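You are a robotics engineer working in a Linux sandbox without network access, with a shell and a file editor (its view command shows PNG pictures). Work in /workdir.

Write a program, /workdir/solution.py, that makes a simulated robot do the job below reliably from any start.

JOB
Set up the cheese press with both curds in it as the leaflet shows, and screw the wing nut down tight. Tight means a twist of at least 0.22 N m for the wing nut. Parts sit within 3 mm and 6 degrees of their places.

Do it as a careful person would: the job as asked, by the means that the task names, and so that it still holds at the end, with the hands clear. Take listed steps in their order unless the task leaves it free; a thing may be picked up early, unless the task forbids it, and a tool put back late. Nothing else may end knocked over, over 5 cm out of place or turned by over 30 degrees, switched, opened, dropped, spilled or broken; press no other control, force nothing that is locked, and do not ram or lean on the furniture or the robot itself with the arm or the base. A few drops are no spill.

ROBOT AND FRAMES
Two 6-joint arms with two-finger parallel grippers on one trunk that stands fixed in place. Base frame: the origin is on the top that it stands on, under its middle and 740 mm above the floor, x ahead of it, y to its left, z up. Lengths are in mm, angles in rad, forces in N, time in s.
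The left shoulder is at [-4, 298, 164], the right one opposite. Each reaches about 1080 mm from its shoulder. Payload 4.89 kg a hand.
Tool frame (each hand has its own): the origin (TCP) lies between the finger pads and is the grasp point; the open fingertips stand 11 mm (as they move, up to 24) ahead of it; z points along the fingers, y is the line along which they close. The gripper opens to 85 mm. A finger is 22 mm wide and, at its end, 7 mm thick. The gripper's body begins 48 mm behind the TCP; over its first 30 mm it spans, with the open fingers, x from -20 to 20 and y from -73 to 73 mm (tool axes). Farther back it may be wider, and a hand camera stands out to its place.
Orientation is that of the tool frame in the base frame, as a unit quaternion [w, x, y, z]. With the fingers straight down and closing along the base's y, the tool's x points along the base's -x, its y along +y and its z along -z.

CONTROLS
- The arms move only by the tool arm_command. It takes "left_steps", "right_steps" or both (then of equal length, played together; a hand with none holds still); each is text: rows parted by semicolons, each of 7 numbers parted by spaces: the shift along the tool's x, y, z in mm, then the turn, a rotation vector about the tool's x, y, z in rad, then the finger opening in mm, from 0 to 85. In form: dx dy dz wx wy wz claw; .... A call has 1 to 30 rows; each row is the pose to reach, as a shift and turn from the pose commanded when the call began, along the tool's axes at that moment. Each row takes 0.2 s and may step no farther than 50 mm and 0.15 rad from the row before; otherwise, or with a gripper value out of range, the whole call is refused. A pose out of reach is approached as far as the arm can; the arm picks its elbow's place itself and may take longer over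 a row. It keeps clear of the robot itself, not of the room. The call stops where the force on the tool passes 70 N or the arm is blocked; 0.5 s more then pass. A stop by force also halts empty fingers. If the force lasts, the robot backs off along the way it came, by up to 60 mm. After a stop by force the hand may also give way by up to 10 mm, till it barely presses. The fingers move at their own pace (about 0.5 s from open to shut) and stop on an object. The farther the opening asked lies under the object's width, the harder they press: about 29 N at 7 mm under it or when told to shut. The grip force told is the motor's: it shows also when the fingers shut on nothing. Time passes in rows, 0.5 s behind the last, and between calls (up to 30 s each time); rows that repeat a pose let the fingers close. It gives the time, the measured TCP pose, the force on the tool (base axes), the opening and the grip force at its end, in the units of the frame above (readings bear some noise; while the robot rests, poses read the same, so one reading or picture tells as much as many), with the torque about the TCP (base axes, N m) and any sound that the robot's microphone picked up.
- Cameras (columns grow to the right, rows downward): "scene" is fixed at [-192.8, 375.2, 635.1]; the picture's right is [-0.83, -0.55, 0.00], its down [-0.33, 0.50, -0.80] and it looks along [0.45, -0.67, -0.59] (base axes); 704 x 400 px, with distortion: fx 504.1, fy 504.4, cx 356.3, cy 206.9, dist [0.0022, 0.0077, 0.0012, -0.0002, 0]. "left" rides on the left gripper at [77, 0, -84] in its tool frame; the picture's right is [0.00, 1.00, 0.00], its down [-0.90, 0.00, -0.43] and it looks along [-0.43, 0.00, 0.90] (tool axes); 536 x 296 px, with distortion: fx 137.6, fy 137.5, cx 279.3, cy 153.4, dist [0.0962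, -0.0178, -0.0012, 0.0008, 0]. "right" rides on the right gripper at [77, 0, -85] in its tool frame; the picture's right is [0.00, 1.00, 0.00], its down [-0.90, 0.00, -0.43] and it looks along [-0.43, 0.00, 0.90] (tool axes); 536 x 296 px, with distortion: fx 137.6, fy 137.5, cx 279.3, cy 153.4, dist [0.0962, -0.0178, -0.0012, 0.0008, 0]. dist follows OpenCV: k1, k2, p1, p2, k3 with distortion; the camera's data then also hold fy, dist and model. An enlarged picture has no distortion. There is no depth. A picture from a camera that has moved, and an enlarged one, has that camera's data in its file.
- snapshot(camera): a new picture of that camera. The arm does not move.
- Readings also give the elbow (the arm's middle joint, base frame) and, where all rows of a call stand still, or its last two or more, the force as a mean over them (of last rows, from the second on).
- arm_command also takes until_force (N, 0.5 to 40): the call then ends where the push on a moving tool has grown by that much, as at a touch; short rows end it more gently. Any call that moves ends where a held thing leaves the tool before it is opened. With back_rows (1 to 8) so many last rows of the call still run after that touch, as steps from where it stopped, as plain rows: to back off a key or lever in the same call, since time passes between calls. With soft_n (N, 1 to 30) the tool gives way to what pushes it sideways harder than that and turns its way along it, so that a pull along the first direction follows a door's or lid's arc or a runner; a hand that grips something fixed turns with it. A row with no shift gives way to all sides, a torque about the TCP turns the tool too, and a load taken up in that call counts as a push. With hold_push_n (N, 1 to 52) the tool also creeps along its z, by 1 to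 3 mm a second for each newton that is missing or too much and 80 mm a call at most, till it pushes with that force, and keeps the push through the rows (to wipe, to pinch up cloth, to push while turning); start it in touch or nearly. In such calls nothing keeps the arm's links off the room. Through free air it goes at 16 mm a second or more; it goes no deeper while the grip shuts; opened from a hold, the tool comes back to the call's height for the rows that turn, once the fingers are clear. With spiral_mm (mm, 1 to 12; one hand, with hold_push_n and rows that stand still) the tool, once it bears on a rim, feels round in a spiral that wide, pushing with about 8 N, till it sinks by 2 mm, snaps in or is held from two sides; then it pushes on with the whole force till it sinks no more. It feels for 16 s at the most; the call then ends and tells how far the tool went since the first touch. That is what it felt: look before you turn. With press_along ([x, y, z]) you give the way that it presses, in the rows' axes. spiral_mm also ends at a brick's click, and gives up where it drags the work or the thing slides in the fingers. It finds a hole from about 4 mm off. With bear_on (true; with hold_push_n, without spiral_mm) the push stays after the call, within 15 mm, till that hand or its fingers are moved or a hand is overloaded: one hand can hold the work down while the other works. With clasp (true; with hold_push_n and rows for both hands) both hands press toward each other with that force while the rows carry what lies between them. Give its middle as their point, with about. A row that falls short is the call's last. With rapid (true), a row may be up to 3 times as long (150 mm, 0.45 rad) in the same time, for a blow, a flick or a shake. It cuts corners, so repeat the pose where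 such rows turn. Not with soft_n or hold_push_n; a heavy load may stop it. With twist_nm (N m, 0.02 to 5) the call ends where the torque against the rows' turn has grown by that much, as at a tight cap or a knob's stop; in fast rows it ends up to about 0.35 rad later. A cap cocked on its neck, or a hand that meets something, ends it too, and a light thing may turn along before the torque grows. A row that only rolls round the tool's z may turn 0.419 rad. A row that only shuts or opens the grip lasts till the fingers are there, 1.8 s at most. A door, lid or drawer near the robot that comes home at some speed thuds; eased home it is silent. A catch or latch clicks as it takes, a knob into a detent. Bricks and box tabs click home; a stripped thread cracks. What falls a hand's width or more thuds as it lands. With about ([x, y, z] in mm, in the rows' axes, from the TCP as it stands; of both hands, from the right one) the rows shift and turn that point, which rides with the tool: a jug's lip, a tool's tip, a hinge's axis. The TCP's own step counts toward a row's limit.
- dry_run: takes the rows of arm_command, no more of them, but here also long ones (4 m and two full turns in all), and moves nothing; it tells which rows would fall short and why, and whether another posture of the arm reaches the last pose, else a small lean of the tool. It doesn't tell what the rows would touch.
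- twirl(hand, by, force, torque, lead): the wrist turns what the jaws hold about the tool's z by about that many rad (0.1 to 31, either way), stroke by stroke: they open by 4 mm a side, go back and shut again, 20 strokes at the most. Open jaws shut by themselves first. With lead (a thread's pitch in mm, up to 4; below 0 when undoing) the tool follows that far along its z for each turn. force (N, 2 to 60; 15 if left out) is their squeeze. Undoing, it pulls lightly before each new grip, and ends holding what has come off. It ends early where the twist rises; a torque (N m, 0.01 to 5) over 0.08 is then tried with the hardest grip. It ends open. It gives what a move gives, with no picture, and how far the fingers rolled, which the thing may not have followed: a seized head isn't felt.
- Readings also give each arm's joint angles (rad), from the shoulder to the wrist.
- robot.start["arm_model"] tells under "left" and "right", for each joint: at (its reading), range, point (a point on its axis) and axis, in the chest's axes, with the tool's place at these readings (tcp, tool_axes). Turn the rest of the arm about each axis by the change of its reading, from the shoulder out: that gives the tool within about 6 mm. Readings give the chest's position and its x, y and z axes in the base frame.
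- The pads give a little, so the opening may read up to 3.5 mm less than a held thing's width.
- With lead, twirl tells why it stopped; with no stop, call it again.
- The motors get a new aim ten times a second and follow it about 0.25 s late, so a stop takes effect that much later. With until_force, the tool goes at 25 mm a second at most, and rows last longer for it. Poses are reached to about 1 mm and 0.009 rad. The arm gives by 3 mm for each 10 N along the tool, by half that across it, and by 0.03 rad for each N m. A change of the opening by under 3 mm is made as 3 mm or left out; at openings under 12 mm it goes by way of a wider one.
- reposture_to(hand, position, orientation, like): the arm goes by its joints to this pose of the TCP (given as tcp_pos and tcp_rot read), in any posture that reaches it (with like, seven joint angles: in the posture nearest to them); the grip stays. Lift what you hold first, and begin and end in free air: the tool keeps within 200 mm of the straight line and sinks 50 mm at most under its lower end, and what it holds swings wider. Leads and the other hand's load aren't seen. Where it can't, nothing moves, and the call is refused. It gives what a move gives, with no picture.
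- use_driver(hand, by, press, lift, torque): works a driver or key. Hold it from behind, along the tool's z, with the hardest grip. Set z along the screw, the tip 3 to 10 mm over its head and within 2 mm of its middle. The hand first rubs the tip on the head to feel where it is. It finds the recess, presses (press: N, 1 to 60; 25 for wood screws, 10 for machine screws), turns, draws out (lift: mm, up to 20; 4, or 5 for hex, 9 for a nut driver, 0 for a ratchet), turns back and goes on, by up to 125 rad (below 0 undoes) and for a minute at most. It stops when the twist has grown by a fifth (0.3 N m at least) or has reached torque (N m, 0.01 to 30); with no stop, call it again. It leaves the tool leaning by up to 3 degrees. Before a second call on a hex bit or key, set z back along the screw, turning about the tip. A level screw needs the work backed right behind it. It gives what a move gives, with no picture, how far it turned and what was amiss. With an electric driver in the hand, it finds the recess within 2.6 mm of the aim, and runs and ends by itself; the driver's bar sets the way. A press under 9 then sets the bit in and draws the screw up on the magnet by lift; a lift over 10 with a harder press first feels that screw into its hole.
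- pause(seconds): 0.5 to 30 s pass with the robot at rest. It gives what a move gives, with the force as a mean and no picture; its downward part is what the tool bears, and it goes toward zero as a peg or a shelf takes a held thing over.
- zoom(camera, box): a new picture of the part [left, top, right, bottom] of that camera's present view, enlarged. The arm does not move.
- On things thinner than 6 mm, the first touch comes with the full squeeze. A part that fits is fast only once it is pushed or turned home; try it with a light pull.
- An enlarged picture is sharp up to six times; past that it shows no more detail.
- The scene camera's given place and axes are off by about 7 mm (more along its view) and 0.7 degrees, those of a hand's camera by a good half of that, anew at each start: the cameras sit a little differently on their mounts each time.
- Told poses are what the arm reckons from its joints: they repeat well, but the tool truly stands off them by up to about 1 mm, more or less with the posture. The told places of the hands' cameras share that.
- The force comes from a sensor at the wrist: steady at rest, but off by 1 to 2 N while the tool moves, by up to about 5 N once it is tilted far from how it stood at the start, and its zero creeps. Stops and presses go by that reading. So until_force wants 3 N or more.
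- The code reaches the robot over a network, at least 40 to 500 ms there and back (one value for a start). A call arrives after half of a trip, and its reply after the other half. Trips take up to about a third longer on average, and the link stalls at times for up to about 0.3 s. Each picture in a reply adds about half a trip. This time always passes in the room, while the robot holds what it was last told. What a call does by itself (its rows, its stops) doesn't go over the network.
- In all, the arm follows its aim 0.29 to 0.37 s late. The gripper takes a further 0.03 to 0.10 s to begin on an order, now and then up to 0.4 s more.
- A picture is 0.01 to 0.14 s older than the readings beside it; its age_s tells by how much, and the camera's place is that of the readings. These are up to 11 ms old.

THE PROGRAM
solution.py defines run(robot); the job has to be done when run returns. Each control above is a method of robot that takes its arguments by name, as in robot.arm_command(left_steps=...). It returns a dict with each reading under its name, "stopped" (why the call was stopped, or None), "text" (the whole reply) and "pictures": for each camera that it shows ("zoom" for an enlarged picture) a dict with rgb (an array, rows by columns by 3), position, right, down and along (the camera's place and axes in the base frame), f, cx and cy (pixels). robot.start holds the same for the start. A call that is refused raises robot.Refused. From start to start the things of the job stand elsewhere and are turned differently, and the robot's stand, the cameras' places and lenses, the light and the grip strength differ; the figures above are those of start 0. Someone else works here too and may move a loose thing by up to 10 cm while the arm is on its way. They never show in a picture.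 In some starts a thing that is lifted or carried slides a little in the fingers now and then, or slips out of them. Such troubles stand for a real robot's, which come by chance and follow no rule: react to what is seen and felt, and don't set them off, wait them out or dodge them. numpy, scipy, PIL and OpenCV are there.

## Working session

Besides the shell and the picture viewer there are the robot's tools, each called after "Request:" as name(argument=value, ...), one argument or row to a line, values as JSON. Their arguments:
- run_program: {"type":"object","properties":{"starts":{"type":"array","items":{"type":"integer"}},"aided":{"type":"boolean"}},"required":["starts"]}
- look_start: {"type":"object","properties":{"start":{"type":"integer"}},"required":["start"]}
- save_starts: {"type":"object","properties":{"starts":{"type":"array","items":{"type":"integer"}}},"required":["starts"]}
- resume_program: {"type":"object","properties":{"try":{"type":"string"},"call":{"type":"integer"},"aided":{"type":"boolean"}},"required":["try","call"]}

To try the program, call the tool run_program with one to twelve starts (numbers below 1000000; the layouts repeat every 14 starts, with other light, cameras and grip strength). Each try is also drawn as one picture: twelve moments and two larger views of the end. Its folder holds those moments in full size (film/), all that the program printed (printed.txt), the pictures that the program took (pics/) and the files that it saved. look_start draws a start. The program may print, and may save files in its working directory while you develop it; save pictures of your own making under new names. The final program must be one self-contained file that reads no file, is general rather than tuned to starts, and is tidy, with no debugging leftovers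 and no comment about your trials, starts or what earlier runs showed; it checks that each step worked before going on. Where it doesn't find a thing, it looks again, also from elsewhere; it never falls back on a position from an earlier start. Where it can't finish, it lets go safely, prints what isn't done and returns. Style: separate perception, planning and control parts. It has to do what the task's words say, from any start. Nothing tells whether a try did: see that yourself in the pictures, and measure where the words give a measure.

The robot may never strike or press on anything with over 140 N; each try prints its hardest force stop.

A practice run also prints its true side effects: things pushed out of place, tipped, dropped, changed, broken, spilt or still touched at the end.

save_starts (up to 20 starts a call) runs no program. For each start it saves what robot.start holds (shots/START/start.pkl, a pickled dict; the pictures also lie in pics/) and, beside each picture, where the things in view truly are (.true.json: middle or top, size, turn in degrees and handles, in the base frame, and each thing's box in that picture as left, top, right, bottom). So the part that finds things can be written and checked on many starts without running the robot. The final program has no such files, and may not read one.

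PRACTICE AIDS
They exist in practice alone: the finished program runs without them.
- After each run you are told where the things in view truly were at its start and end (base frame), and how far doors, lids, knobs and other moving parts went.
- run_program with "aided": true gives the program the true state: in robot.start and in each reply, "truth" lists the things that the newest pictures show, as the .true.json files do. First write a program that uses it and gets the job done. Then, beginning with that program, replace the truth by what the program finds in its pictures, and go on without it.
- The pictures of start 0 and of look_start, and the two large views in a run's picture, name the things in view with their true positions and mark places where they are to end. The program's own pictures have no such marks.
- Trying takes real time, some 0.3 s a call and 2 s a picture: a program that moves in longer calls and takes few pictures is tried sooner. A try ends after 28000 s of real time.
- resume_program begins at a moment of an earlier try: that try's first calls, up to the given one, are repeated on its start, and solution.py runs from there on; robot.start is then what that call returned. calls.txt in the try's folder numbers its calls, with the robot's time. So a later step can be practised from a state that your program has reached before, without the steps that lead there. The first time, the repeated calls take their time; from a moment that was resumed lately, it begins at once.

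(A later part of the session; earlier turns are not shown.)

```bash
cd /workdir; cat src/s2b_plan.py
```

```text
CAMERA = shift(77, 0, -84.5) @ turn(-Y * np.arcsin(0.43)) @ turn(Z * PI / 2)   # roughly, in the tool frame
HAND_SKIN = gripper(OPEN)[1].surface(25.0)
ARM_BERTH = 22.0   # the robot keeps its arms this much farther from each other than from the mast
LOW = 45.0   # up to this height the pictures overstate what lies about


class Space:
    """Tells how much room the right arm has among a set of things. lenience narrows its wider margins."""

    def __init__(self, arm, fixtures, solid_points, low_points, lenience=0.0):
        self.arm, self.fixtures, self.solid, self.low = arm, fixtures, solid_points, low_points
        self.least = -lenience * np.array([0, 1, 0, 1, 1, 1, 0])
        self.tall = solid_points[solid_points[:, 2] > 70][::3]

    def spare(self, tool, opening, load=None):
        """The room beyond the least that is allowed: all but the last entry have to be above zero.

        load is a held part, with its pose in the tool frame. The last entry is for low clutter.
        """
        joints = self.arm.solve(tool)
        if joints is None:
            return np.full(8, -100.0)
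        back, (tips, body, _) = inverse(tool), gripper(round(opening))

        def gap(solid, points, frame=back):
            local = apply(frame, points)
            low, high = solid.bounds
            local = local[((local > low - 30) & (local < high + 30)).all(axis=1)]
            return min(solid.distance(local).min(initial=30), 30)

        links, skin = self.arm.capsules(joints), apply(tool, HAND_SKIN)
        centres, radii = beads(links[4:])
        wrist = radii >= 40
        own = min(capsule_distance(skin, links[:3]).min(),
                  (capsule_distance(centres[wrist], links[:3]) - radii[wrist]).min())
        every, every_radii = beads(links[2:], 40)
        fixed = min(capsule_distance(skin, self.fixtures).min(),
                    (capsule_distance(every, self.fixtures) - every_radii).min() - 15)
        reach = min(capsule_distance(self.tall, links[4:]).min(initial=99), (centres[:, 2] - radii).min() - LOW)
        floor = min(apply(tool, tips.corners)[:, 2].min() + 1.5 * length(tool[:2, 2]) - 0.7, skin[:, 2].min() - 8)
        carried, low = 30.0, min(gap(tips, self.low), gap(body, self.low))
        if load:
            pose, cloud = tool @ load.pose, apply(tool, load.cloud[::7])
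            carried = min(gap(load.shape.solid, self.solid, inverse(pose)), cloud[:, 2].min(),
                          capsule_distance(cloud, np.vstack([links[:3], self.fixtures])).min())
            low = min(low, gap(load.shape.solid, self.low, inverse(pose)))
        return np.array([gap(tips, self.solid) - 0.8, gap(body, self.solid) - 4.5, floor, reach - 12,
                         own - 33, fixed - 15, carried, low])

    def discomfort(self, tools, opening):
        """A cost for standing at all these poses; infinite where one of them isn't allowed."""
        cost = 0.0
        for tool in tools:
            spare = self.spare(tool, opening)
            if (spare[:-1] < self.least).any():
                return np.inf
            cost = max(cost, np.exp(-spare / 10).clip(0, 3).sum() + 0.03 * self.arm.solve(tool)[5] ** 2)
        return cost

    def route(self, start, goal, opening, load=None):
        """Legs from start to goal, each a list of poses, no higher than they need to be; None if there is no way."""
        ends = [(tool, self.spare(tool, opening, load)) for tool in (start, goal)]
        if ends[1][1][:-1].min() < -3.5:
            return None

        def roomy(tool, margin):
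            need = [np.minimum([15, 15, 15, 10, 0, 10, 15, 15], margin),
                    *(spare - 1 + 0.01 * margin * flat_gap(end, tool) for end, spare in ends)]
            return (self.spare(tool, opening, load) >= np.min(need, axis=0)).all()

        def raised(tool, height, aside):
            """The pose at that height, moved away from the arm's foot and the mast if it is near them."""
            offsets = (tool[:3, 3] - [self.arm.foot, np.zeros(3)]) * [1, 1, 0]
            away = unit((offsets / length(offsets)[:, None] ** 4).sum(axis=0)) * (length(offsets).min() < 330)
            return shift(*away * aside + Z * max(height - tool[2, 3], 0)) @ tool

        def rise(a, b):
            count = int(length(a[:3, 3] - b[:3, 3]) / 15) + 1
            return [between(a, b, k / count) for k in range(1, count + 1)]

        lowest = min(start[2, 3], goal[2, 3])
        if flat_gap(start, goal) > 130:   # things may have been moved since they were seen
            hang = max((tool[2, 3] - apply(tool, load.cloud)[:, 2].min() for tool in (start, goal) if load), default=0)
            lowest = max(lowest, MOULD.height + 12 + hang if load else ROD_TOP + 50)
        heights = np.arange(lowest, max(lowest + 1, 430), 30)
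        for margin, aside, height in itertools.product((15, 4, 0.5), (0, 70, 180), heights):
            a, b = raised(start, height, aside), raised(goal, height, aside)
            legs = [rise(start, a), self.arm.sweep(a, b), rise(b, goal)]
            if legs[1] and all(roomy(tool, margin) for tool in [*legs[1][::3], *itertools.chain(*legs)]):
                return legs
        return None


@dataclass
class Hold:
    """A way to hold a part: the point between the pads, and how far the fingertips reach past it.

    With a heading of zero the fingers close along the part's y. aside moves them along their own width.
    """
    width: float
    opening: float
    point: tuple
    bite: float
    cost: float = 0.0
    aside: float = 0.0
    heading: float = 0.0

    def tool(self, tilt):
        """The tool's pose in the part's frame."""
        return tool_down(self.point, self.heading, tilt) @ shift(self.aside, 0, self.bite - finger_reach(self.width))


HOLDS = {
    PAN: [Hold(2, 16, (x, y, z), bite, cost) for y in (-41, 41)
          for x, z, bite, cost in ((30, 13, 2.4, 0), (-30, 13, 2.4, 1), (0, 12, 1.5, 2))],
    MOULD: [Hold(65, OPEN, (0, 0, 52), 10)],
    CURD: [Hold(55, 76, (0, 0, 35), 5), Hold(55, 76, (0, 0, 24), 8, 6)],
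    FOLLOWER: [Hold(22, 44, (0, 0, 34), 10), Hold(22, 44, (0, 0, 32), 5, 3)],
    BAR: [Hold(30, 52, (x, 0, z), bite, cost + shallow) for z, bite, shallow in ((9, 6, 0), (11, 3, 2))
          for x, cost in ((0, 0), (28, 1), (-28, 2))],
    SPRING: [Hold(19, 40, (0, 0, 18), 8), Hold(19, 40, (0, 0, 18), 3, 1), Hold(19, 40, (0, 0, 15), 0, 2)],
    WASHER: [Hold(28, 46, (0, 0, 2), 3.5), Hold(28, 46, (0, 0, 2), 1.1, 1)],
    NUT: [Hold(18, 36, (0, 0, 6), 3.3), Hold(18, 36, (0, 0, 9), 2, 1)],
}
# For righting a part: a curd is held where it balances, a nut by its wing tips with the pads' corners.
RIGHTING_HOLDS = {
    MOULD: [*HOLDS[MOULD], Hold(65, OPEN, (0, 0, 14), 10, 2)],
    CURD: [Hold(55, 76, (0, 0, 21), 8)],
    NUT: [Hold(43, 58, (0, 0, 16), bite, cost, side * aside) for side in (-1, 1)
          for aside, bite, cost in ((5.5, 5.5, 0), (2, 7.3, 0), (8, 3, 2), (2, 3.5, 2))],
}
TILTS = (0.0, 0.25, -0.25, 0.45, -0.45, 0.65, -0.65, 0.8, -0.8, -0.95)
STEEP_TILTS = (1.57, -1.57, 1.25, -1.25, 2.0, -2.0, 2.4, -2.4)   # with these a tipped part is not righted in one go
STANDOFF = 45.0
WING_ROOM = 60.0   # the opening at which the fingers pass round the nut's wings


@dataclass(eq=False)
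class Seat:
    """Where a part belongs on the press. The heights are those of its underside."""
    shape: Shape
    offset: float   # along the board, from the rod
    level: float    # when it is home
    entry: float    # where it first meets what guides it

    def home(self, press):
        return press @ shift(self.offset, 0, self.level)


@dataclass
class Grasp:
    hold: Hold
    part: np.ndarray   # the part's pose, in the guise that tool refers to
    tool: np.ndarray   # the tool's pose in the part's frame
    cost: float


def backed(tool, distance):
    return tool @ shift(z=-distance)


def from_above(tool):
    """Whether the hand comes from above, with its fingers closing about level."""
    return abs(tool[2, 1]) < 0.25 and tool[2, 2] < -0.3


def holds_for(part):
    """The ways to hold a part as it rests now, the last ones for a tight spot."""
    holds = HOLDS[part.shape]
    if part.tipped and part.shape in RIGHTING_HOLDS:
        level = np.arctan2(part.pose[2, 1], part.pose[2, 0]) if part.shape.period else 0.0
        holds = [replace(hold, heading=level) for hold in RIGHTING_HOLDS[part.shape]]
    return holds + [replace(hold, opening=hold.width + 7, cost=hold.cost + 3) for hold in holds if part.shape is not PAN]


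def way_to_take(space, part, hold, tilt):
    """The roomiest grasp with that hold and tilt, or None."""
    grip = hold.tool(tilt)
    own = apply(inverse(grip), part.shape.cloud)
    if min(solid.distance(own).min() for solid in gripper(round(hold.opening))) < 0.5:
        return None
    best = Grasp(hold, part.pose, grip, np.inf)
    for pose in part.shape.guises(part.pose):
        tool = pose @ grip
        if from_above(tool):
            cost = space.discomfort([tool, backed(tool, STANDOFF)], hold.opening)
            cost += hold.cost + 2 * abs(tilt) + 2 * (1 + tool[2, 2]) + 3 * abs(tool[2, 1])
            if cost < best.cost and (space.spare(tool, hold.width)[[0, 2]] > [-1, 0]).all():
                best = Grasp(hold, pose, grip, cost)
    return best if np.isfinite(best.cost) else None


def ways_to_take(space, part, tilts=TILTS):
    return filter(None, (way_to_take(space, part, hold, tilt) for tilt in tilts for hold in holds_for(part)))


def can_take(space, part):
    return any(ways_to_take(space, part, TILTS + STEEP_TILTS))


def release_pose(shape, target, grip, rim, opening):
    """Where the tool lets go: with the part at the target, or higher if the fingers would meet a rim."""
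    tool = target @ grip
    tips = apply(tool, gripper(round(opening))[0].corners)[:, 2].min()
    return shift(z=max(rim + 1.5 - tips, 0) if shape is CURD else 0) @ tool


def way_to_set(space, shape, target, entry, hold, grip):
    """The cost and the guise of the target in which the hand has most room all the way down."""
    best, opening = (np.inf, None), min(hold.opening, hold.width + 12)
    for pose in shape.guises(target):
        if from_above(pose @ grip):
            tool = release_pose(shape, pose, grip, entry, hold.width)
            top = shift(z=entry + 10 - target[2, 3]) @ pose @ grip
            cost = space.discomfort([tool, between(tool, top, 0.5), top, shift(z=30) @ tool], opening)
            if cost < best[0]:
                best = cost, pose
    return best


def screwed(pose, axis, angle):
    """The pose after a clockwise turn by that angle down the thread, which stands at axis."""
    return shift(z=-PITCH * angle / (2 * PI)) @ axis @ turn(-Z * angle) @ inverse(axis) @ pose


def way_to_screw(space, poses, grip):
    """Of the nut's poses, the one from which the hand turns it farthest and with most room, and that angle."""
    best = np.inf, None, 0.0
    for pose in poses:
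        cost, wrist = 0.0, None
        for angle in np.linspace(0, PI, 9):
            tool = screwed(pose @ grip, pose, angle)
            cost = max(cost, space.discomfort([tool], WING_ROOM))
            if not np.isfinite(cost) or (angle and space.arm.solve(tool)[5] < wrist):
                break
            wrist = space.arm.solve(tool)[5]
            if angle and cost - 3 * angle < best[0]:
                best = cost - 3 * angle, pose, angle
    return best[1:]


def is_home(shape, pose, home):
    """Whether a measured pose is the home pose, with a margin for the measure's error."""
    error = min((inverse(home) @ guise for guise in shape.guises(pose)), key=lambda e: length(rotation_of(e)))
    middle = Z * shape.height / 2
    x, y, z = apply(error, middle) - middle
    play = 5.0 if shape in (CURD, FOLLOWER, SPRING) else 2.5   # a wall or the rod keeps these in place
    return np.hypot(x, y) < play and -4.5 < z < 2.2 and lean_of(error) < 0.085 and (
        shape not in (PAN, BAR) or abs(yaw_of(error)) < 0.06)


def choose_grasp(space, part, seat, press):
    """The best grasp for a loose part, and whether it also serves to seat the part."""
    direct, indirect = [], []
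    for tilt, hold in itertools.product(TILTS, holds_for(part)):
        if any(cost < hold.cost + 2 * abs(tilt) + 1 for cost, _ in direct):
            continue
        grasp = way_to_take(space, part, hold, tilt)
        if grasp:
            indirect.append((grasp.cost, grasp))
            if not (tilt and part.shape in (PAN, NUT) or part.tipped and part.shape in (CURD, NUT)):
                cost, _ = way_to_set(space, part.shape, seat.home(press), seat.entry, hold, grasp.tool)
                if np.isfinite(cost):
                    direct.append((grasp.cost + cost / 2, grasp))
    if not indirect:
        return min(ways_to_take(space, part, STEEP_TILTS), key=lambda grasp: grasp.cost, default=None), False
    return min(direct or indirect, key=lambda way: way[0])[1], bool(direct)


def vantages(space, tool, opening, load, target, screens, through=False):
    """Two poses near tool and turned like it that together show best where the target is.

    With through, the second one is tool itself.
    """
    level = turn(Z * yaw_of(tool))[:3, :3]
    offsets = [level @ step for step in itertools.product((0, -70, -35, 35, 70), (0, -75, 75), (0, 35, 70))]
    poses, knowledge = [], []
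    for offset in offsets:
        pose = shift(*offset) @ tool
        if offset.any() and min(space.spare(shift(z=z) @ pose, opening, load)[:-1].min() for z in (0, 60)) < 5:
            continue
        camera = pose @ CAMERA
        points = apply(target.pose, target.shape.outline(apply(inverse(target.pose), camera[:3, 3]))[0])
        local = apply(inverse(camera), points)
        own = [(gripper(round(opening))[2], pose)] + ([(load.shape.solid, pose @ load.pose)] if load else [])
        seen = (abs(local[:, :2]) < [1.3, 0.85] * local[:, 2:]).all(axis=1)
        seen &= ~hidden(points, camera[:3, 3], [*own, *screens], 2.0)
        ray = target.middle - camera[:3, 3]
        poses.append(pose)
        knowledge.append(seen.mean() ** 2 * (np.eye(3) - np.outer(unit(ray), unit(ray))) * (200 / length(ray)) ** 2)

    def doubt(pair):
        a, b = pair
        spread = np.diag(np.linalg.inv(knowledge[a] + knowledge[b] + 0.01 * np.eye(3))) @ [1, 1, 0.4]
        return np.log(spread) + (flat_gap(poses[a], poses[b]) + 1.5 * length((poses[b] - tool)[:3, 3])) / 600

    pairs = itertools.product(range(len(poses)), range(1 if through else len(poses)))
    return [poses[k] for k in min(pairs, key=doubt)]


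def ways_to_rest(part, grip):
    """How a held part may be put on the table, the best way first, each with the yaws that are worth trying.

    It stands upright; or it leans so little that it rights itself; or it lies, the nearer to upright the better.
    """
    shape = part.shape
    yield np.eye(4), shape.period or 0.1
    if part.tipped:
        foot = length(shape.cloud[shape.cloud[:, 2] < 1, :2]).max()
        leans = [turn(side * grip[:3, 1] * 0.75 * np.arctan2(foot, shape.height / 2)) for side in (-1, 1)]
        halfway = [pose for pose in stances(shape)[1:2] if lean_of(pose) < lean_of(part.pose) - 0.3]
        for pose in (min(leans, key=lambda lean: (lean @ grip)[2, 2]), *halfway, part.pose):
            tipped = Part(shape, pose)
            yield shift(*-tipped.middle[:2], -tipped.underside) @ pose, 2 * PI


def settled(shape, pose):
    """The part as it comes to rest when it is let go on the table in that pose."""
    if not Part(shape, pose).tipped:
        foot = min(pose, shape.upended(pose), key=lambda end: end[2, 3])
        pose = placed(foot[:3, 3], yaw_of(foot))
    return Part(shape, shift(z=-Part(shape, pose).underside) @ pose)


def is_handy(space, part):
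    """Whether an upright part can be taken in a plain way, or a lying one be righted even if it turns a little."""
    if not part.tipped:
        return any(way_to_take(space, part, hold, 0.0) for hold in holds_for(part) if hold.cost <= 1)
    turns = (spun(part, angle) for angle in (0, 0.4, -0.4))
    return all(any(ways_to_take(space, Part(part.shape, pose))) for pose in turns)


def free_spot(space, part, hold, grip, press, table):
    """A pose just over the bare table where the hand can let go of a held part and take it again well.

    table is the corners of the table's top.
    """
    shape, taken = part.shape, cKDTree(np.vstack([space.solid, space.low])[:, :2])
    spots = [np.array([x, y, 2.5]) for x in range(120, 500, 20) for y in range(-480, 200, 20)
             if cv2.pointPolygonTest(table, (x, y), True) > max(shape.radius, 70)]
    spots = [spot for spot in spots if length((spot - space.arm.foot)[:2]) > 270 and length(spot) > 190]
    room = taken.query(np.array(spots)[:, :2])[0].clip(0, shape.radius + 50)
    detour = np.array([length(spot - part.pose[:3, 3]) + length(spot - press[:3, 3]) for spot in spots])
    for (stance, period), k in itertools.product(ways_to_rest(part, grip), np.argsort(detour / 40 - room)[:60]):
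        for yaw in np.arange(0, period, PI / 6):
            pose = placed(spots[k], yaw) @ stance
            if taken.query(apply(pose, shape.cloud)[:, :2])[0].min() > 12:
                _, pose = way_to_set(space, shape, pose, pose[2, 3], hold, grip)
                if pose is not None and is_handy(space, settled(shape, pose)):
                    return pose
    return None


def feelers(spacing, rings):
    """Level shifts at which to try for a hole: none at first, then rings round that place."""
    return np.vstack([np.zeros(3), *(ring(k * spacing, 0, count=6 * k)[0] for k in range(1, rings + 1))])
```

```bash
cd /workdir; cat src/s1b_scan.py; cat dev/stress.py; cat dev/mk.py
```

```text
# Colours as View.tints has them, less the table's: redness, blueness and brightness; then the leeway in hue.
COLOURS = {PRESS: (0.49, -0.38, -0.15, 0.13), PAN: (0.19, 0.09, -0.05, 0.16), MOULD: (0.20, 0.09, 0.25, 0.10),
           CURD: (0.23, 0.04, 0.65, 0.13), FOLLOWER: (0.40, -0.21, 0.05, 0.12), BAR: (0.46, -0.40, -0.55, 0.18),
           SPRING: (0.87, 0.00, -0.60, 0.30), WASHER: (0.30, 0.03, -0.05, 0.14), NUT: (0.40, -0.70, -0.60, 0.35),
           SLATE: (0.14, 0.19, 0.05, 0.08), PEG_BLOCK: (0.30, -0.12, -0.05, 0.10)}
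PEG_TOP = 20.0   # where the washer waits
# The turns by which parts fall over.
FALLS = {MOULD: [Y * PI / 2], CURD: [Y * PI / 2], SPRING: [Y * PI / 2], FOLLOWER: [Y * 2.046, -Y * 2.046],
         NUT: [side * X * lean for lean in (PI / 2, 2.12) for side in (1, -1)]}
CELL = 2.5
FOUND = 0.32   # the least agreement with the pictures at which a part counts as seen
ZENITH = np.array([0.1, 0.1, 1e5])


def table_colour(views):
    tints = np.vstack([view.tints[::4, ::4].reshape(-1, 3) for view in views])
    colour = np.median(tints[(tints[:, 0] < -0.07) & (tints[:, 1] < 0.02)], axis=0)
    return np.median(tints[length(tints[:, :2] - colour[:2]) < 0.12], axis=0)


def is_table(tints):
    """Whether colours, less the table's, show the bare table."""
    return length(tints[..., :2]) < 0.125 - 0.04 * tints[..., 2].clip(-1.5, 0)


def likeness(shape, tints):
    *colour, leeway = COLOURS[shape]
    return np.exp(-0.5 * length((tints - np.float32(colour)) / np.float32([leeway, leeway, 0.7])) ** 2)


def face(shape, pose, eye):
    """Points on the side of a part that the eye sees, a little inside its outline."""
    points = shape.cloud[::len(shape.cloud) // 400 + 1]
    local_eye = apply(inverse(pose), eye)
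    points = points[~shape.solid.hides(points, local_eye, -0.3)]
    depth = shape.solid.distance(points - 1.5 * unit(local_eye - points))
    return apply(pose, points[depth <= np.median(depth) + 0.1])


def surface_tints(part, views, table, screens=()):
    tints = [np.zeros((0, 3))]
    for view in views:
        points = face(part.shape, part.pose, view.eye)
        tints.append(view.tints[view.sample(points[view.sees(points, screens)])[0]] - table)
    return np.vstack(tints)


def right_way_up(mould, views, screens):
    """A mould's outline is the same both ways up, but its open end is lit more unevenly. Returns its pose."""
    def openness(pose):
        points = apply(pose, np.vstack([ring(radius, MOULD.height)[0] for radius in (10, 20, 27.5)]))
        total = 0.0
        for view in views:
            seen = view.sees(points, screens)
            if seen.mean() > 0.7 and unit(view.eye - points.mean(axis=0)) @ pose[:3, 2] > 0.2:
                brightness = view.tints[view.sample(points[seen])[0]][:, 2]
                total += np.ptp(np.percentile(brightness, [8, 92])) - 0.33
        return total

    return max((mould.pose, MOULD.upended(mould.pose)), key=openness)


def rolls(part):
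    """Poses worth trying for a part: a nut may have turned about its own axis."""
    angles = (0, 0.35, -0.35, 0.75) if part.shape is NUT else (0,)
    return [part.pose @ turn(Z * angle) for angle in angles]


def on_table(shape):
    """The slack of a part that stands on the table."""
    return [5, 5, 0.4, 0, 0, 0.05 if shape.period else 0]


def above_table(part):
    """The part's pose, raised if it was measured to reach into the table."""
    return shift(z=max(-part.underside, 0)) @ part.pose


def stances(shape):
    """The ways in which a loose part may rest."""
    poses = [np.eye(4), shift(z=PEG_TOP)] if shape is WASHER else [np.eye(4)]
    for tipped in map(turn, FALLS.get(shape, ())):
        cloud = apply(tipped, shape.cloud)
        poses.append(shift(*-cloud.mean(axis=0)[:2], -cloud[:, 2].min()) @ tipped)
    return poses


class Scan:
    """The table as a set of views shows it, on a grid of cells."""

    def __init__(self, views, table, least=FOUND):
        self.views, self.table, self.least = views, table, least
        x, y = np.meshgrid(np.arange(-120, 740, CELL), np.arange(-800, 340, CELL))
        self.cells = np.dstack([x, y, 0 * x])
        self.levels = {}
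        self.bare = ndimage.binary_opening(self.shows_table(self.cells) > 0, np.ones((3, 3)))
        patches, _ = ndimage.label(self.bare)
        main = patches == np.bincount(patches[self.bare], minlength=2).argmax()
        self.corners = cv2.boxPoints(cv2.minAreaRect(self.cells[main][:, :2].astype(np.float32)))
        self.top = self.region(self.corners)

    def region(self, points, grow=0.0):
        """The cells under the hull of the points."""
        mask = np.zeros(self.cells.shape[:2], np.uint8)
        corners = np.rint((points[:, :2] - self.cells[0, 0, :2]) / CELL).astype(np.int32)
        cv2.fillConvexPoly(mask, cv2.convexHull(corners), 1)
        return ndimage.distance_transform_edt(1 - mask) * CELL <= grow if mask.any() else mask > 0

    def shows_table(self, points):
        """How many views see the bare table through each point."""
        count = 0
        for view in self.views:
            index, seen = view.sample(points)
            count += seen & ndimage.binary_erosion(is_table(view.tints - self.table), np.ones((3, 3)))[index]
        return count

    def level(self, z):
        """For each cell at that height: the edge that the views agree on, with its angle doubled, and the colour."""
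        if z not in self.levels:
            edges, tints, count = 0, 0, 0
            for view in self.views:
                pixels = view.project(self.cells + Z * z).astype(np.float32)
                seen, tint, dx, dy = (cv2.remap(image, pixels, None, cv2.INTER_NEAREST)
                                      for image in (view.open, view.tints, *view.slopes))
                by_y, by_x = np.gradient(pixels, axis=(0, 1))
                along = by_x + 1j * by_y
                doubled = ((dx * along[..., :1] + dy * along[..., 1:]) ** 2).sum(axis=2)
                clear = np.maximum(np.sqrt((dx * dx + dy * dy).sum(axis=2)) - 1.5 * view.grain, 0)
                edges += seen * doubled / (abs(doubled) + 1e-12) * clear / (clear + 0.02)
                tints += seen[..., None] * (tint - self.table)
                count += seen.astype(np.float32)
            self.levels[z] = edges / (count + 1), tints / np.maximum(count, 1)[..., None]
        return self.levels[z]

    @staticmethod
    def gather(layer, points, weights):
        """For each cell, the weighted mean of layer(z) over the points, taken as offsets from the cell."""
        steps = np.rint(points[:, :2] / CELL).astype(int)
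        reach, heights = abs(steps).max(), 8 * np.rint(points[:, 2] / 8).astype(int)
        total = 0
        for z in np.unique(heights):
            kernel = np.zeros((2 * reach + 1,) * 2, np.float32)
            np.add.at(kernel, tuple((steps[heights == z] + reach).T[::-1]), weights[heights == z])
            total += cv2.filter2D(np.ascontiguousarray(layer(z)), -1, kernel, borderType=cv2.BORDER_CONSTANT)
        return total / len(points)

    def guesses(self, shape, stance, allowed, count):
        """The poses in that stance whose outline and colour from above match best, with their scores."""
        colour = functools.lru_cache(maxsize=None)(lambda z: likeness(shape, self.level(z)[1]))
        yaws = np.arange(0, PI if lean_of(stance) else shape.period or 0.01, np.clip(9 / shape.radius, 0.1, 0.4))
        eye = apply(inverse(stance), ZENITH)
        points, tangents = shape.outline(eye)
        points, tangents = apply(stance, points), tangents @ stance[:3, :3].T
        level = (points[:, 2] > 3) & (points[:, 2] < 70) & (abs(tangents[:, 2]) < 0.8)
        top = face(shape, stance, ZENITH)
        top = top[top[:, 2] < 70]
        low, high = top.min(axis=0) - 9, top.max(axis=0) + 9
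        border = np.vstack([side for side, _ in rectangle(*(high - low)[:2] / 2, np.median(top[:, 2]))])
        patch = np.vstack([top, border + (low + high) * [0.5, 0.5, 0]])
        contrast = np.r_[np.full(len(top), 1 / len(top)), np.full(len(border), -1 / len(border))] * len(patch)
        scores = []
        for yaw in yaws:
            doubled = -np.exp(2j * (np.arctan2(tangents[level, 1], tangents[level, 0]) + yaw))
            outline = apply(turn(Z * yaw), points[level])
            scores.append(self.gather(lambda z: self.level(z)[0].real, outline, doubled.real)
                          + self.gather(lambda z: self.level(z)[0].imag, outline, doubled.imag)
                          + 0.6 * self.gather(colour, apply(turn(Z * yaw), patch), contrast))
        best, turned = np.max(scores, axis=0) * allowed, np.argmax(scores, axis=0)
        found = []
        for _ in range(count):
            cell = np.unravel_index(best.argmax(), best.shape)
            found.append((best[cell], placed(self.cells[cell], yaws[turned[cell]]) @ stance))
            best[length(self.cells - self.cells[cell]) < min(shape.radius, 30)] = 0
        return found

    def calibrate(self):
        """Correct the camera's mount roughly, from the parts that are found even without that."""
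        parts = [Part(shape, pose) for shape, count in ((PRESS, 1), (PAN, 1), (MOULD, 2))
                 for _, pose in self.guesses(shape, np.eye(4), self.top, count)]
        calibrate(self.views[0].mount, [(part, self.views, on_table(part.shape)) for part in parts])

    def verify(self, shape, pose, screens, askew=False):
        """Fit a guess to the views. Returns how well outline and colour agree, and the part."""
        screens = [(solid, place) for solid, place in screens if flat_gap(place, pose) < 170]
        spin = min(3 / shape.radius, 0.2) if shape.period or lean_of(pose) > 0.5 else 0
        rise = 0.5 if shape in (PRESS, SLATE, PEG_BLOCK) else 4
        fitted, quality = fit(shape, pose, self.views, [2.5, 2.5, rise, 0, 0, spin], screens=screens)
        if askew or shape is CURD or (shape is NUT and lean_of(pose) > 0.5):
            tilt = min(4 / shape.radius, 0.12)
            leaning, better = fit(shape, fitted, self.views, [2.5, 2.5, 3, tilt, tilt, 3 * spin], screens=screens)
            if better > quality + 0.04:
                fitted, quality = leaning, better
        part = Part(shape, fitted)
        if shape is MOULD:
            part.pose = right_way_up(part, self.views, screens)
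        tints = surface_tints(part, self.views, self.table, screens)
        if not len(tints) or part.underside < -6:
            return 0.0, part
        return quality * np.sqrt(np.median(likeness(shape, tints))), Part(shape, above_table(part))

    def find_press(self, before=None, riders=()):
        """The press's pose, or None. riders are the parts that were on it when it stood at the pose before."""
        poses = [pose for _, pose in self.guesses(PRESS, np.eye(4), self.top, 3)]
        if before is not None:
            poses = [before, *(placed(pose[:3, 3], yaw_of(before) + wrapped(yaw_of(pose) - yaw_of(before), PI))
                               for pose in poses)]
        fits = [self.verify(PRESS, pose, [(part.shape.solid, pose @ inverse(before) @ part.pose) for part in riders])
                for pose in poses]
        log("find", "press", fits)
        merit, press = max(fits, key=lambda entry: entry[0])
        return press.pose if merit > FOUND else None

    def find(self, shape, count, known, hints=()):
        """Up to count parts of that shape, apart from the known ones. hints are further poses to try."""
        allowed, screens = self.top.copy(), [part.screen for part in known]
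        for part in known:
            if part.shape not in (SLATE, PEG_BLOCK):
                allowed &= ~self.region(part.cloud, 5)
        guesses = [guess for stance in stances(shape) for guess in self.guesses(shape, stance, allowed, count + 2)]
        least = 0.6 * max(score for score, _ in guesses)
        fits = [self.verify(shape, pose, screens) for score, pose in guesses if score > least]
        fits += [self.verify(shape, pose, screens, askew=True) for pose in hints]
        log("find", shape.name, fits)
        found = []
        for merit, part in sorted(fits, key=lambda entry: -entry[0]):
            if merit > self.least and all(length(part.middle - other.middle) > 1.6 * shape.radius for other in found):
                found.append(part)
        return found[:count]

    def clutter(self, known, robot):
        """Points on whatever else stands on the table, as tall as the views leave room for.

        robot is the capsules that stand on the table.
        """
        suspect = self.top & ~self.bare
        for part in known:
            suspect &= ~self.region(part.cloud, 7)
        points = self.cells[suspect]
        screens = [part.screen for part in known]
        seen = sum(view.sample(points)[1] & ~hidden(points, view.eye, screens, 4.0) for view in self.views)
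        suspect[suspect] = (seen > 0) & (capsule_distance(points + 10 * Z, robot) > 25)
        suspect = ndimage.binary_dilation(ndimage.binary_opening(suspect, np.ones((4, 4))))[::3, ::3]
        columns = self.cells[::3, ::3][suspect][:, None] + np.arange(4, 290, 8.0)[:, None] * Z
        filled = np.logical_and.accumulate(self.shows_table(columns) == 0, axis=1)
        heights = np.zeros(suspect.shape, int)
        heights[suspect] = filled.sum(axis=1)
        buried = ndimage.minimum_filter(heights, 3)[suspect] - 1
        return columns[filled & (np.arange(filled.shape[1]) >= buried[:, None])]
"""practice only: lay parts on their sides (or the washer on the table) before their step"""
from drv import *
import drv
def lay(w,seat,rs,invert=False,spot=None):
    shape=seat.shape;part=min((p for p in w.loose if p.shape is shape),key=lambda p:flat_gap(p.pose,w.press.pose));space=w.space(part)
    if shape is WASHER:
        w.take(part,seat);w.set_aside();return
    tilts=list(rs.permutation([.65,-.65]))+[.8,-.8,.45,-.45]
    holds={NUT:[Hold(43,58,(0,0,16),3,heading=PI/2)],CURD:[Hold(55,76,(0,0,21),8)]}.get(shape,HOLDS[shape])
    if invert: holds=[Hold(65,OPEN,(0,0,14),10)];tilts=[2.3,-2.3,2.1,-2.1]
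    if not any(way_to_take(space,part,h,t) for t in tilts for h in holds) and not invert:
        w.fetch(part,seat);part=w.set_aside();space=w.space(part)
    keep=sol.choose_grasp,sol.ways_to_rest,sol.is_handy
    def choose(space,part,*a): return next(filter(None,(way_to_take(space,part,h,t) for t in tilts for h in holds)),None),False
    def ways(part,grip):
        for angle in ((PI-.05,PI-.3) if invert else (rs.uniform(1.2,1.7) if shape is NUT else 1.5,1.45,1.3,1.15)):
            lean=min([turn(s*grip[:3,1]*angle) for s in(-1,1)],key=lambda l:(l@grip)[2,2]);t=Part(shape,turn(Z*rs.uniform(0,2*PI))@lean)
            yield shift(*-t.middle[:2],-t.underside)@t.pose,2*PI
    try:
        sol.choose_grasp=choose;w.take(part,seat)
        sol.ways_to_rest,sol.is_handy=ways,lambda *a:True;w.set_aside()
    finally: sol.choose_grasp,sol.ways_to_rest,sol.is_handy=keep
def stress(robot,shapes,seed):
    rs=np.random.default_rng(seed);todo=list(shapes);orig=Workshop.fit_part
    def fit_part(w,seat):
        if seat.shape in todo and not w.load and any(p.shape is seat.shape for p in w.loose):
            todo.remove(seat.shape);log('aside','HARNESS lays',seat.shape.name);lay(w,seat,rs);w.recover()
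        return orig(w,seat)
    Workshop.fit_part=fit_part;whole(robot)
def lab(robot,shapes,seed):
    rs=np.random.default_rng(seed);LOG[0]=open('log.txt','w');R[0]=Rec(robot);R[0].start0=robot.start;w=Workshop(R[0]);R[1:]=[w]
    w.clear_the_view();w.persist(w.calibrate_camera)
    def right(seat):
        if not w.load:
            parts=[p for p in w.loose if p.shape is seat.shape]
            if not parts: raise Trouble('not found')
            w.fetch(min(parts,key=lambda p:(not p.tipped,flat_gap(p.pose,w.press.pose))),seat)
        w.set_aside()
    for shape in shapes:
        inv=shape=='inv';shape=MOULD if inv else shape;seat=last_seat(shape)
        try:
            log('aside','HARNESS lays',shape.name);lay(w,seat,rs)
            if inv: w.recover();w.loose=[p for p in w.loose if p.shape is not MOULD or p.tipped]+[];lay(w,seat,rs,True)
        except (Trouble,ValueError) as e: print('harness trouble',e)
        w.recover();log('aside','LIES',[(p.middle.round().tolist(),round(np.degrees(lean_of(p.pose))),round(np.degrees(np.arcsin(p.pose[2,0])))) for p in w.loose if p.shape is shape])
        try: w.persist(right,seat);print('RIGHTED',shape.name,'#',R[0].n)
        except Trouble as e: print('FAILED',shape.name,e);break
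    w.stand_down()
import sys,glob,re
src=''.join(open(f).read() for f in sorted(glob.glob('/workdir/src/s*.py')))
open('/workdir/dev/sol.py','w').write(src)
clean=''.join(l for l in src.splitlines(True) if not re.match(r'\s*log\(',l))
compile(clean,'x','exec');open('/workdir/dev/final.py','w').write(clean)
```

```bash
cd /workdir; python3 dev/mk.py; cp dev/final.py solution.py; cat dev/u12.py; cat dev/u13.py; cat dev/drv.py; cat dev/whole.py
```

```text
"""tipped parts at random places: does the planner right and seat them?"""
from kin import *
rs=np.random.default_rng(int(sys.argv[1]));TAGS='28 29 30 31 32 33 34 35 36 38 40 41 9 11'.split()
KINDS=dict(nutA=(NUT,X*2.12,0),nutB=(NUT,X*PI/2,0),nutR=(NUT,X*PI/2,.33),curd=(CURD,Y*PI/2,0),mould=(MOULD,Y*PI/2,0),inv=(MOULD,Y*PI,0),foll=(FOLLOWER,Y*2.046,0),spring=(SPRING,Y*PI/2,0))
for kind in sys.argv[3:]:
  for n in range(int(sys.argv[2])):
    shape,fall,roll=KINDS[kind];t=rs.choice(TAGS);w=make(t,0);seat=last_seat(shape)
    for s in seats_before(shape):
        w.built[s]=Part(s.shape,s.home(w.press.pose));w.loose.remove(next(p for p in w.loose if p.shape is s.shape))
    p=next(p for p in w.loose if p.shape is shape);other=cKDTree(np.vstack([w.clutter]+[q.cloud for q in w.parts if q is not p])[:,:2]);a=p.pose[:3,3].copy()
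    for _ in range(500):
        xy=a+(w.press.pose[:3,3]-a)*rs.uniform(0,1)+rs.normal(size=3)*40;T=turn(Z*rs.uniform(0,2*PI))@turn(fall)@turn(Z*roll*rs.choice([-1,1]));q=Part(shape,T)
        T=shift(xy[0]-q.middle[0],xy[1]-q.middle[1],-q.underside)@T;c=apply(T,shape.cloud)[:,:2]
        if other.query(c)[0].min()>6 and length(c-[60,-420]).min()>80 and length(c).min()>60: break
    p.pose=T;NOTES.clear();t0=time.time();res='ok';at=p.middle.round()[:2];gap=other.query(c)[0].min()
    try: w.fit_part(seat)
    except Trouble as e: res='FAIL %s'%e
    print(kind,t,at,'gap %.0f foot %.0f'%(gap,length(at-[60,-420])),res,'%.0fs'%(time.time()-t0),'|',' ; '.join(re.sub(r'grasp [a-z ]*Hold\(.*bite=([\d.]+), cost=([\d.]+), aside=([-\d.]+).*?\)',r'b\1 c\2 a\3',re.sub(r'\[.*\]','',n)) for n in NOTES),flush=True)
"""coverage of can_take for tipped parts, and why not"""
from kin import *
np.set_printoptions(precision=0,suppress=True,linewidth=200)
rs=np.random.default_rng(int(sys.argv[1]));TAGS='28 29 30 31 32 33 34 35 36 38 40 41 9 11'.split()
KINDS=dict(nutA=(NUT,X*2.12,0),nutB=(NUT,X*PI/2,0),nutR=(NUT,X*PI/2,.33),curd=(CURD,Y*PI/2,0),mould=(MOULD,Y*PI/2,0),inv=(MOULD,Y*PI,0),foll=(FOLLOWER,Y*2.046,0),spring=(SPRING,Y*PI/2,0))
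for kind in sys.argv[3:]:
  ok=0
  for n in range(int(sys.argv[2])):
    shape,fall,roll=KINDS[kind];t=rs.choice(TAGS);w=make(t,0);seat=last_seat(shape)
    for s in seats_before(shape):
        w.built[s]=Part(s.shape,s.home(w.press.pose));w.loose.remove(next(p for p in w.loose if p.shape is s.shape))
    p=next(p for p in w.loose if p.shape is shape);other=cKDTree(np.vstack([w.clutter]+[q.cloud for q in w.parts if q is not p])[:,:2]);a=p.pose[:3,3].copy()
    for _ in range(500):
        xy=a+(w.press.pose[:3,3]-a)*rs.uniform(0,1)+rs.normal(size=3)*25;T=turn(Z*rs.uniform(0,2*PI))@turn(fall)@turn(Z*roll*rs.choice([-1,1]));q=Part(shape,T)
        T=shift(xy[0]-q.middle[0],xy[1]-q.middle[1],-q.underside)@T;c=apply(T,shape.cloud)[:,:2]
        if other.query(c)[0].min()>3 and length(c-[60,-420]).min()>80 and length(c).min()>60: break
    p.pose=T;at=p.middle.round()[:2];gap=other.query(c)[0].min();sp=w.space(p)
    if can_take(sp,p): ok+=1;continue
    R_=[]
    for hold in holds_for(p):
      for tilt in TILTS+STEEP_TILTS:
        grip=hold.tool(tilt);own=apply(inverse(grip),p.shape.cloud);o=min(solid.distance(own).min() for solid in gripper(round(hold.opening)))
        for pose in p.shape.guises(p.pose):
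            tool=pose@grip
            if from_above(tool) and o>=.5:
                s=np.minimum(sp.spare(tool,hold.opening),sp.spare(backed(tool,STANDOFF),hold.opening));s[2]=min(s[2],sp.spare(tool,hold.width)[2]);R_.append((s[:-1].min(),tilt,s))
    print(kind,t,at,'gap %.0f foot %.0f press %.0f'%(gap,length(at-[60,-420]),length(at-w.press.pose[:2,3])),*max(R_,key=lambda r:r[0])[1:],flush=True)
  print(kind,ok,'of',sys.argv[2],flush=True)
"""dev driver: logging, overlays, checkpoints"""
import sys; sys.path.insert(0,'/workdir/dev')
import sol, pickle, os, time, traceback
from viz import *
from rec import Rec
LOG=[sys.stdout];R=[None];T0=time.time()
SH={s.name:s for s in(PRESS,PAN,MOULD,CURD,FOLLOWER,BAR,SPRING,WASHER,NUT,SLATE,PEG_BLOCK)}
def fmt(a):
    if isinstance(a,(float,np.floating)): return '%.2f'%a
    if isinstance(a,list) and a and isinstance(a[0],tuple) and isinstance(a[0][-1],Part): return ' '.join('%.2f@%s'%(m,p.middle.round().astype(int).tolist()) for m,p in sorted(a,key=lambda e:-e[0])[:4])
    return str(a)
def pic(v): return dict(rgb=v.rgb,position=v.told[:3,3],right=v.told[:3,0],down=v.told[:3,1],along=v.told[:3,2],f=v.focal,cx=v.centre[0]+.5,cy=v.centre[1]+.5)
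def log(*a,show=None,truth=(),checkpoint=None,show_all=False):
    extra=[(t['centre'][2],t['yaw']) for t in R[0].last.get('truth') or [] if t['name'] in truth] if truth else []
    print('[#%d]'%R[0].n,*map(fmt,a),*extra,flush=True,file=LOG[0])
    if a[0] in('trouble','tight','aside','slid','no grip','no route'): print('[#%d]'%R[0].n,*map(fmt,a))
    if show:
        views,shape,pose,screens=show
        name='v%03d_%s_%s'%(R[0].n,a[0],shape.name.split()[-1])
        pickle.dump((a[0],shape.name,pose,views[0].mount.error,[(pic(v),[p for _,p in v.screens],R[0].width) for v in views]),open(name+'.pkl','wb'))
        cv2.imwrite(name+'.jpg',np.hstack([cv2.resize(overlay(v,[(shape,pose)],screens),(1072,588)) for v in views[-3:]]))
    if a[0] in('stock','built','trouble','mount'): save(R[1],a[0])
sol.log=log
def save(w,tag):
    P=lambda L:[(p.shape.name,p.pose) for p in L]
    st=dict(mount=w.mount.error,fixtures=w.fixtures,clutter=w.clutter,press=w.press and w.press.pose,loose=P(w.loose),props=P(w.props),table=w.table,corners=w.table_corners,hold=w.hold,depth=w.depth_error,
        built=[(LEAFLET.index(s),p.pose) for s,p in w.built.items()],load=w.load and (w.load.shape.name,w.load.pose),aim=w.hand.aim,opening=w.hand.opening,holding=w.hand.holding,start=R[0].start0)
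    if tag=='stock': st['overview']=[(pic(v),v.screens[0][1],v.open) for v in w.overview]
    pickle.dump(st,open('state_%03d_%s.pkl'%(R[0].n,tag),'wb')); print('   t=%.0f real=%.0f'%(R[0].t,time.time()-T0),file=LOG[0])
def restore(robot,f):
    st=pickle.load(open(f,'rb'));now=robot.start;robot.start=robot.start0=st['start']
    w=Workshop(robot);R[1:]=[w]
    if 'right_tcp_pos' not in now: now=robot.pause(seconds=.5)
    w.hand.note(now);w.hand.aim=st['aim'];w.mount.error=st['mount'];w.fixtures=st['fixtures'];w.clutter=st['clutter'];w.press=st['press'] is not None and Part(PRESS,st['press']) or None
    w.loose=[Part(SH[n],p) for n,p in st['loose']];w.props=[Part(SH[n],p) for n,p in st['props']];w.built={LEAFLET[k]:Part(LEAFLET[k].shape,p) for k,p in st['built']}
    w.load=st['load'] and Part(SH[st['load'][0]],st['load'][1]);w.hand.opening=st['opening'];w.hand.holding=st['holding'];w.hand.firm=st['holding'] and st['load'][0]!='curd';w.table=st['table'];w.table_corners=st.get('corners',np.float32([[-100,-510],[690,-510],[690,330],[-100,330]]));w.hold=st['hold'];w.depth_error=st.get('depth',0)
    for p,tool,op in st.get('overview',[]): w.overview.append(View(p,w.mount));w.overview[-1].open=op
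    return w
def whole(robot):
    LOG[0]=open('log.txt','w')
    R[0]=Rec(robot);R[0].start0=robot.start;init=Workshop.__init__
    def hook(self,r): init(self,r);R[1:]=[self]
    Workshop.__init__=hook
    sol.run(R[0])
def resume(robot,f,recover=False,steps=99):
    LOG[0]=open('log.txt','w')
    R[0]=Rec(robot);R[0].n=int(f.split('state_')[1][:3]);w=restore(R[0],f)
    if recover: w.recover()
    for seat in [s for s in LEAFLET if s not in w.built][:steps]: 
        w.persist(w.fit_part,seat)
        if seat.shape is CURD: w.persist(w.centre,seat)
        log('built',seat.shape.name)
    if len(w.built)==len(LEAFLET): w.persist(w.tighten)
    w.stand_down()
class Fake:
    def __init__(s,st): s.start=st;s.n=0;s.t=0;s.width=85
def offline(f):
    R[0]=Fake(pickle.load(open(f,'rb'))['start']);return restore(R[0],f)
import sys; sys.path.insert(0,'/workdir/dev')
from drv import whole
def run(robot): whole(robot)
```

Request:
run_program(
  starts=[83,84],
)

```text
start 83: the program ran to its end; ended at 1102 s after 570 calls; force stops 0; side effects: none; picture: runs/033_start83/film.png
truly, at the start (base frame, mm): press base middle [432.0, -172.0, 90.0], turned 84.0 degrees; whey pan middle [107.0, -166.0, 8.0], turned 174.0 degrees; cheese mould middle [318.0, 131.0, 31.0], turned -67.0 degrees; curd middle [418.0, 6.0, 29.0], turned -177.0 degrees; follower middle [208.0, -29.0, 27.0], turned -38.0 degrees; cheese mould middle [286.0, -275.0, 31.0], turned 168.0 degrees; curd middle [543.0, 44.0, 21.0], turned 109.0 degrees; follower middle [293.0, -367.0, 27.0], turned -85.0 degrees; crossbar middle [226.0, -445.0, 8.0], turned -9.0 degrees; spring middle [391.0, -418.0, 15.0], turned -33.0 degrees; washer middle [467.0, -333.0, 22.0], turned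 -77.0 degrees; wing nut middle [474.0, -458.0, 11.0], turned -67.0 degrees; airlock middle [423.0, 215.0, 43.0], turned -90.0 degrees; curd slate middle [398.0, -7.0, 4.0], turned -90.0 degrees; peg block middle [442.0, -339.0, 13.0], turned 13.0 degrees; cheese pressing frame leaflet middle [612.0, -237.0, 133.0], turned -90.0 degrees
truly, at the end (base frame, mm): press base middle [433.0, -172.0, 90.0], turned 83.0 degrees; whey pan middle [433.0, -172.0, 32.0], turned -97.0 degrees; cheese mould middle [426.0, -224.0, 58.0], turned -180.0 degrees; curd middle [439.0, -122.0, 52.0], turned -172.0 degrees; follower middle [440.0, -122.0, 99.0], turned 1.0 degrees; cheese mould middle [440.0, -121.0, 59.0], turned -108.0 degrees; curd middle [425.0, -223.0, 51.0], turned -171.0 degrees; follower middle [426.0, -224.0, 99.0], turned -32.0 degrees; crossbar middle [433.0, -173.0, 124.0], turned 82.0 degrees; spring middle [431.0, -172.0, 147.0], turned 62.0 degrees; washer middle [432.0, -173.0, 164.0], turned -27.0 degrees; wing nut middle [433.0, -172.0, 177.0], turned -34.0 degrees; cheese pressing frame leaflet middle [612.0, -237.0, 133.0], turned -90.0 degrees; curd slate middle [398.0, -7.0, 4.0], turned -90.0 degrees; peg block middle [442.0, -339.0, 13.0], turned 13.0 degrees; airlock middle [423.0, 215.0, 43.0], turned -90.0 degrees
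Trouble: the crossbar turned in the fingers.
The press is set up and the wing nut is tight.

start 84: the program ran to its end; ended at 1108 s after 581 calls; force stops 0; side effects: none; picture: runs/033_start84/film.png
truly, at the start (base frame, mm): press base middle [389.0, -191.0, 90.0], turned -82.0 degrees; whey pan middle [248.0, -187.0, 8.0], turned 84.0 degrees; cheese mould middle [420.0, 93.0, 31.0], turned -56.0 degrees; curd middle [269.0, -15.0, 21.0], turned 11.0 degrees; follower middle [161.0, -344.0, 27.0], turned 130.0 degrees; cheese mould middle [152.0, 32.0, 31.0], turned -52.0 degrees; curd middle [553.0, 82.0, 21.0], turned 159.0 degrees; follower middle [326.0, -357.0, 27.0], turned -87.0 degrees; crossbar middle [279.0, -443.0, 8.0], turned 18.0 degrees; spring middle [229.0, -328.0, 15.0], turned -24.0 degrees; washer middle [457.0, -353.0, 22.0], turned -89.0 degrees; wing nut middle [141.0, -262.0, 11.0], turned -98.0 degrees; airlock middle [423.0, 215.0, 43.0], turned -90.0 degrees; curd slate middle [398.0, -7.0, 4.0], turned -90.0 degrees; cheese pressing frame leaflet middle [606.0, -251.0, 133.0], turned -89.0 degrees; airlock middle [368.0, 215.0, 43.0], turned -90.0 degrees
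truly, at the end (base frame, mm): press base middle [390.0, -191.0, 90.0], turned -83.0 degrees; whey pan middle [391.0, -191.0, 32.0], turned 97.0 degrees; cheese mould middle [384.0, -140.0, 58.0], turned -35.0 degrees; follower middle [397.0, -243.0, 100.0], turned -31.0 degrees; cheese mould middle [397.0, -242.0, 59.0], turned -165.0 degrees; curd middle [396.0, -241.0, 52.0], turned -140.0 degrees; follower middle [384.0, -141.0, 99.0], turned 71.0 degrees; crossbar middle [389.0, -191.0, 124.0], turned 98.0 degrees; spring middle [389.0, -191.0, 147.0], turned -62.0 degrees; washer middle [389.0, -191.0, 164.0], turned -52.0 degrees; wing nut middle [390.0, -191.0, 177.0], turned -174.0 degrees; cheese pressing frame leaflet middle [606.0, -251.0, 133.0], turned -89.0 degrees; peg block middle [431.0, -353.0, 13.0], turned 1.0 degrees; curd slate middle [398.0, -7.0, 4.0], turned -90.0 degrees
Trouble: the part slipped out of the fingers.
The press is set up and the wing nut is tight.
```

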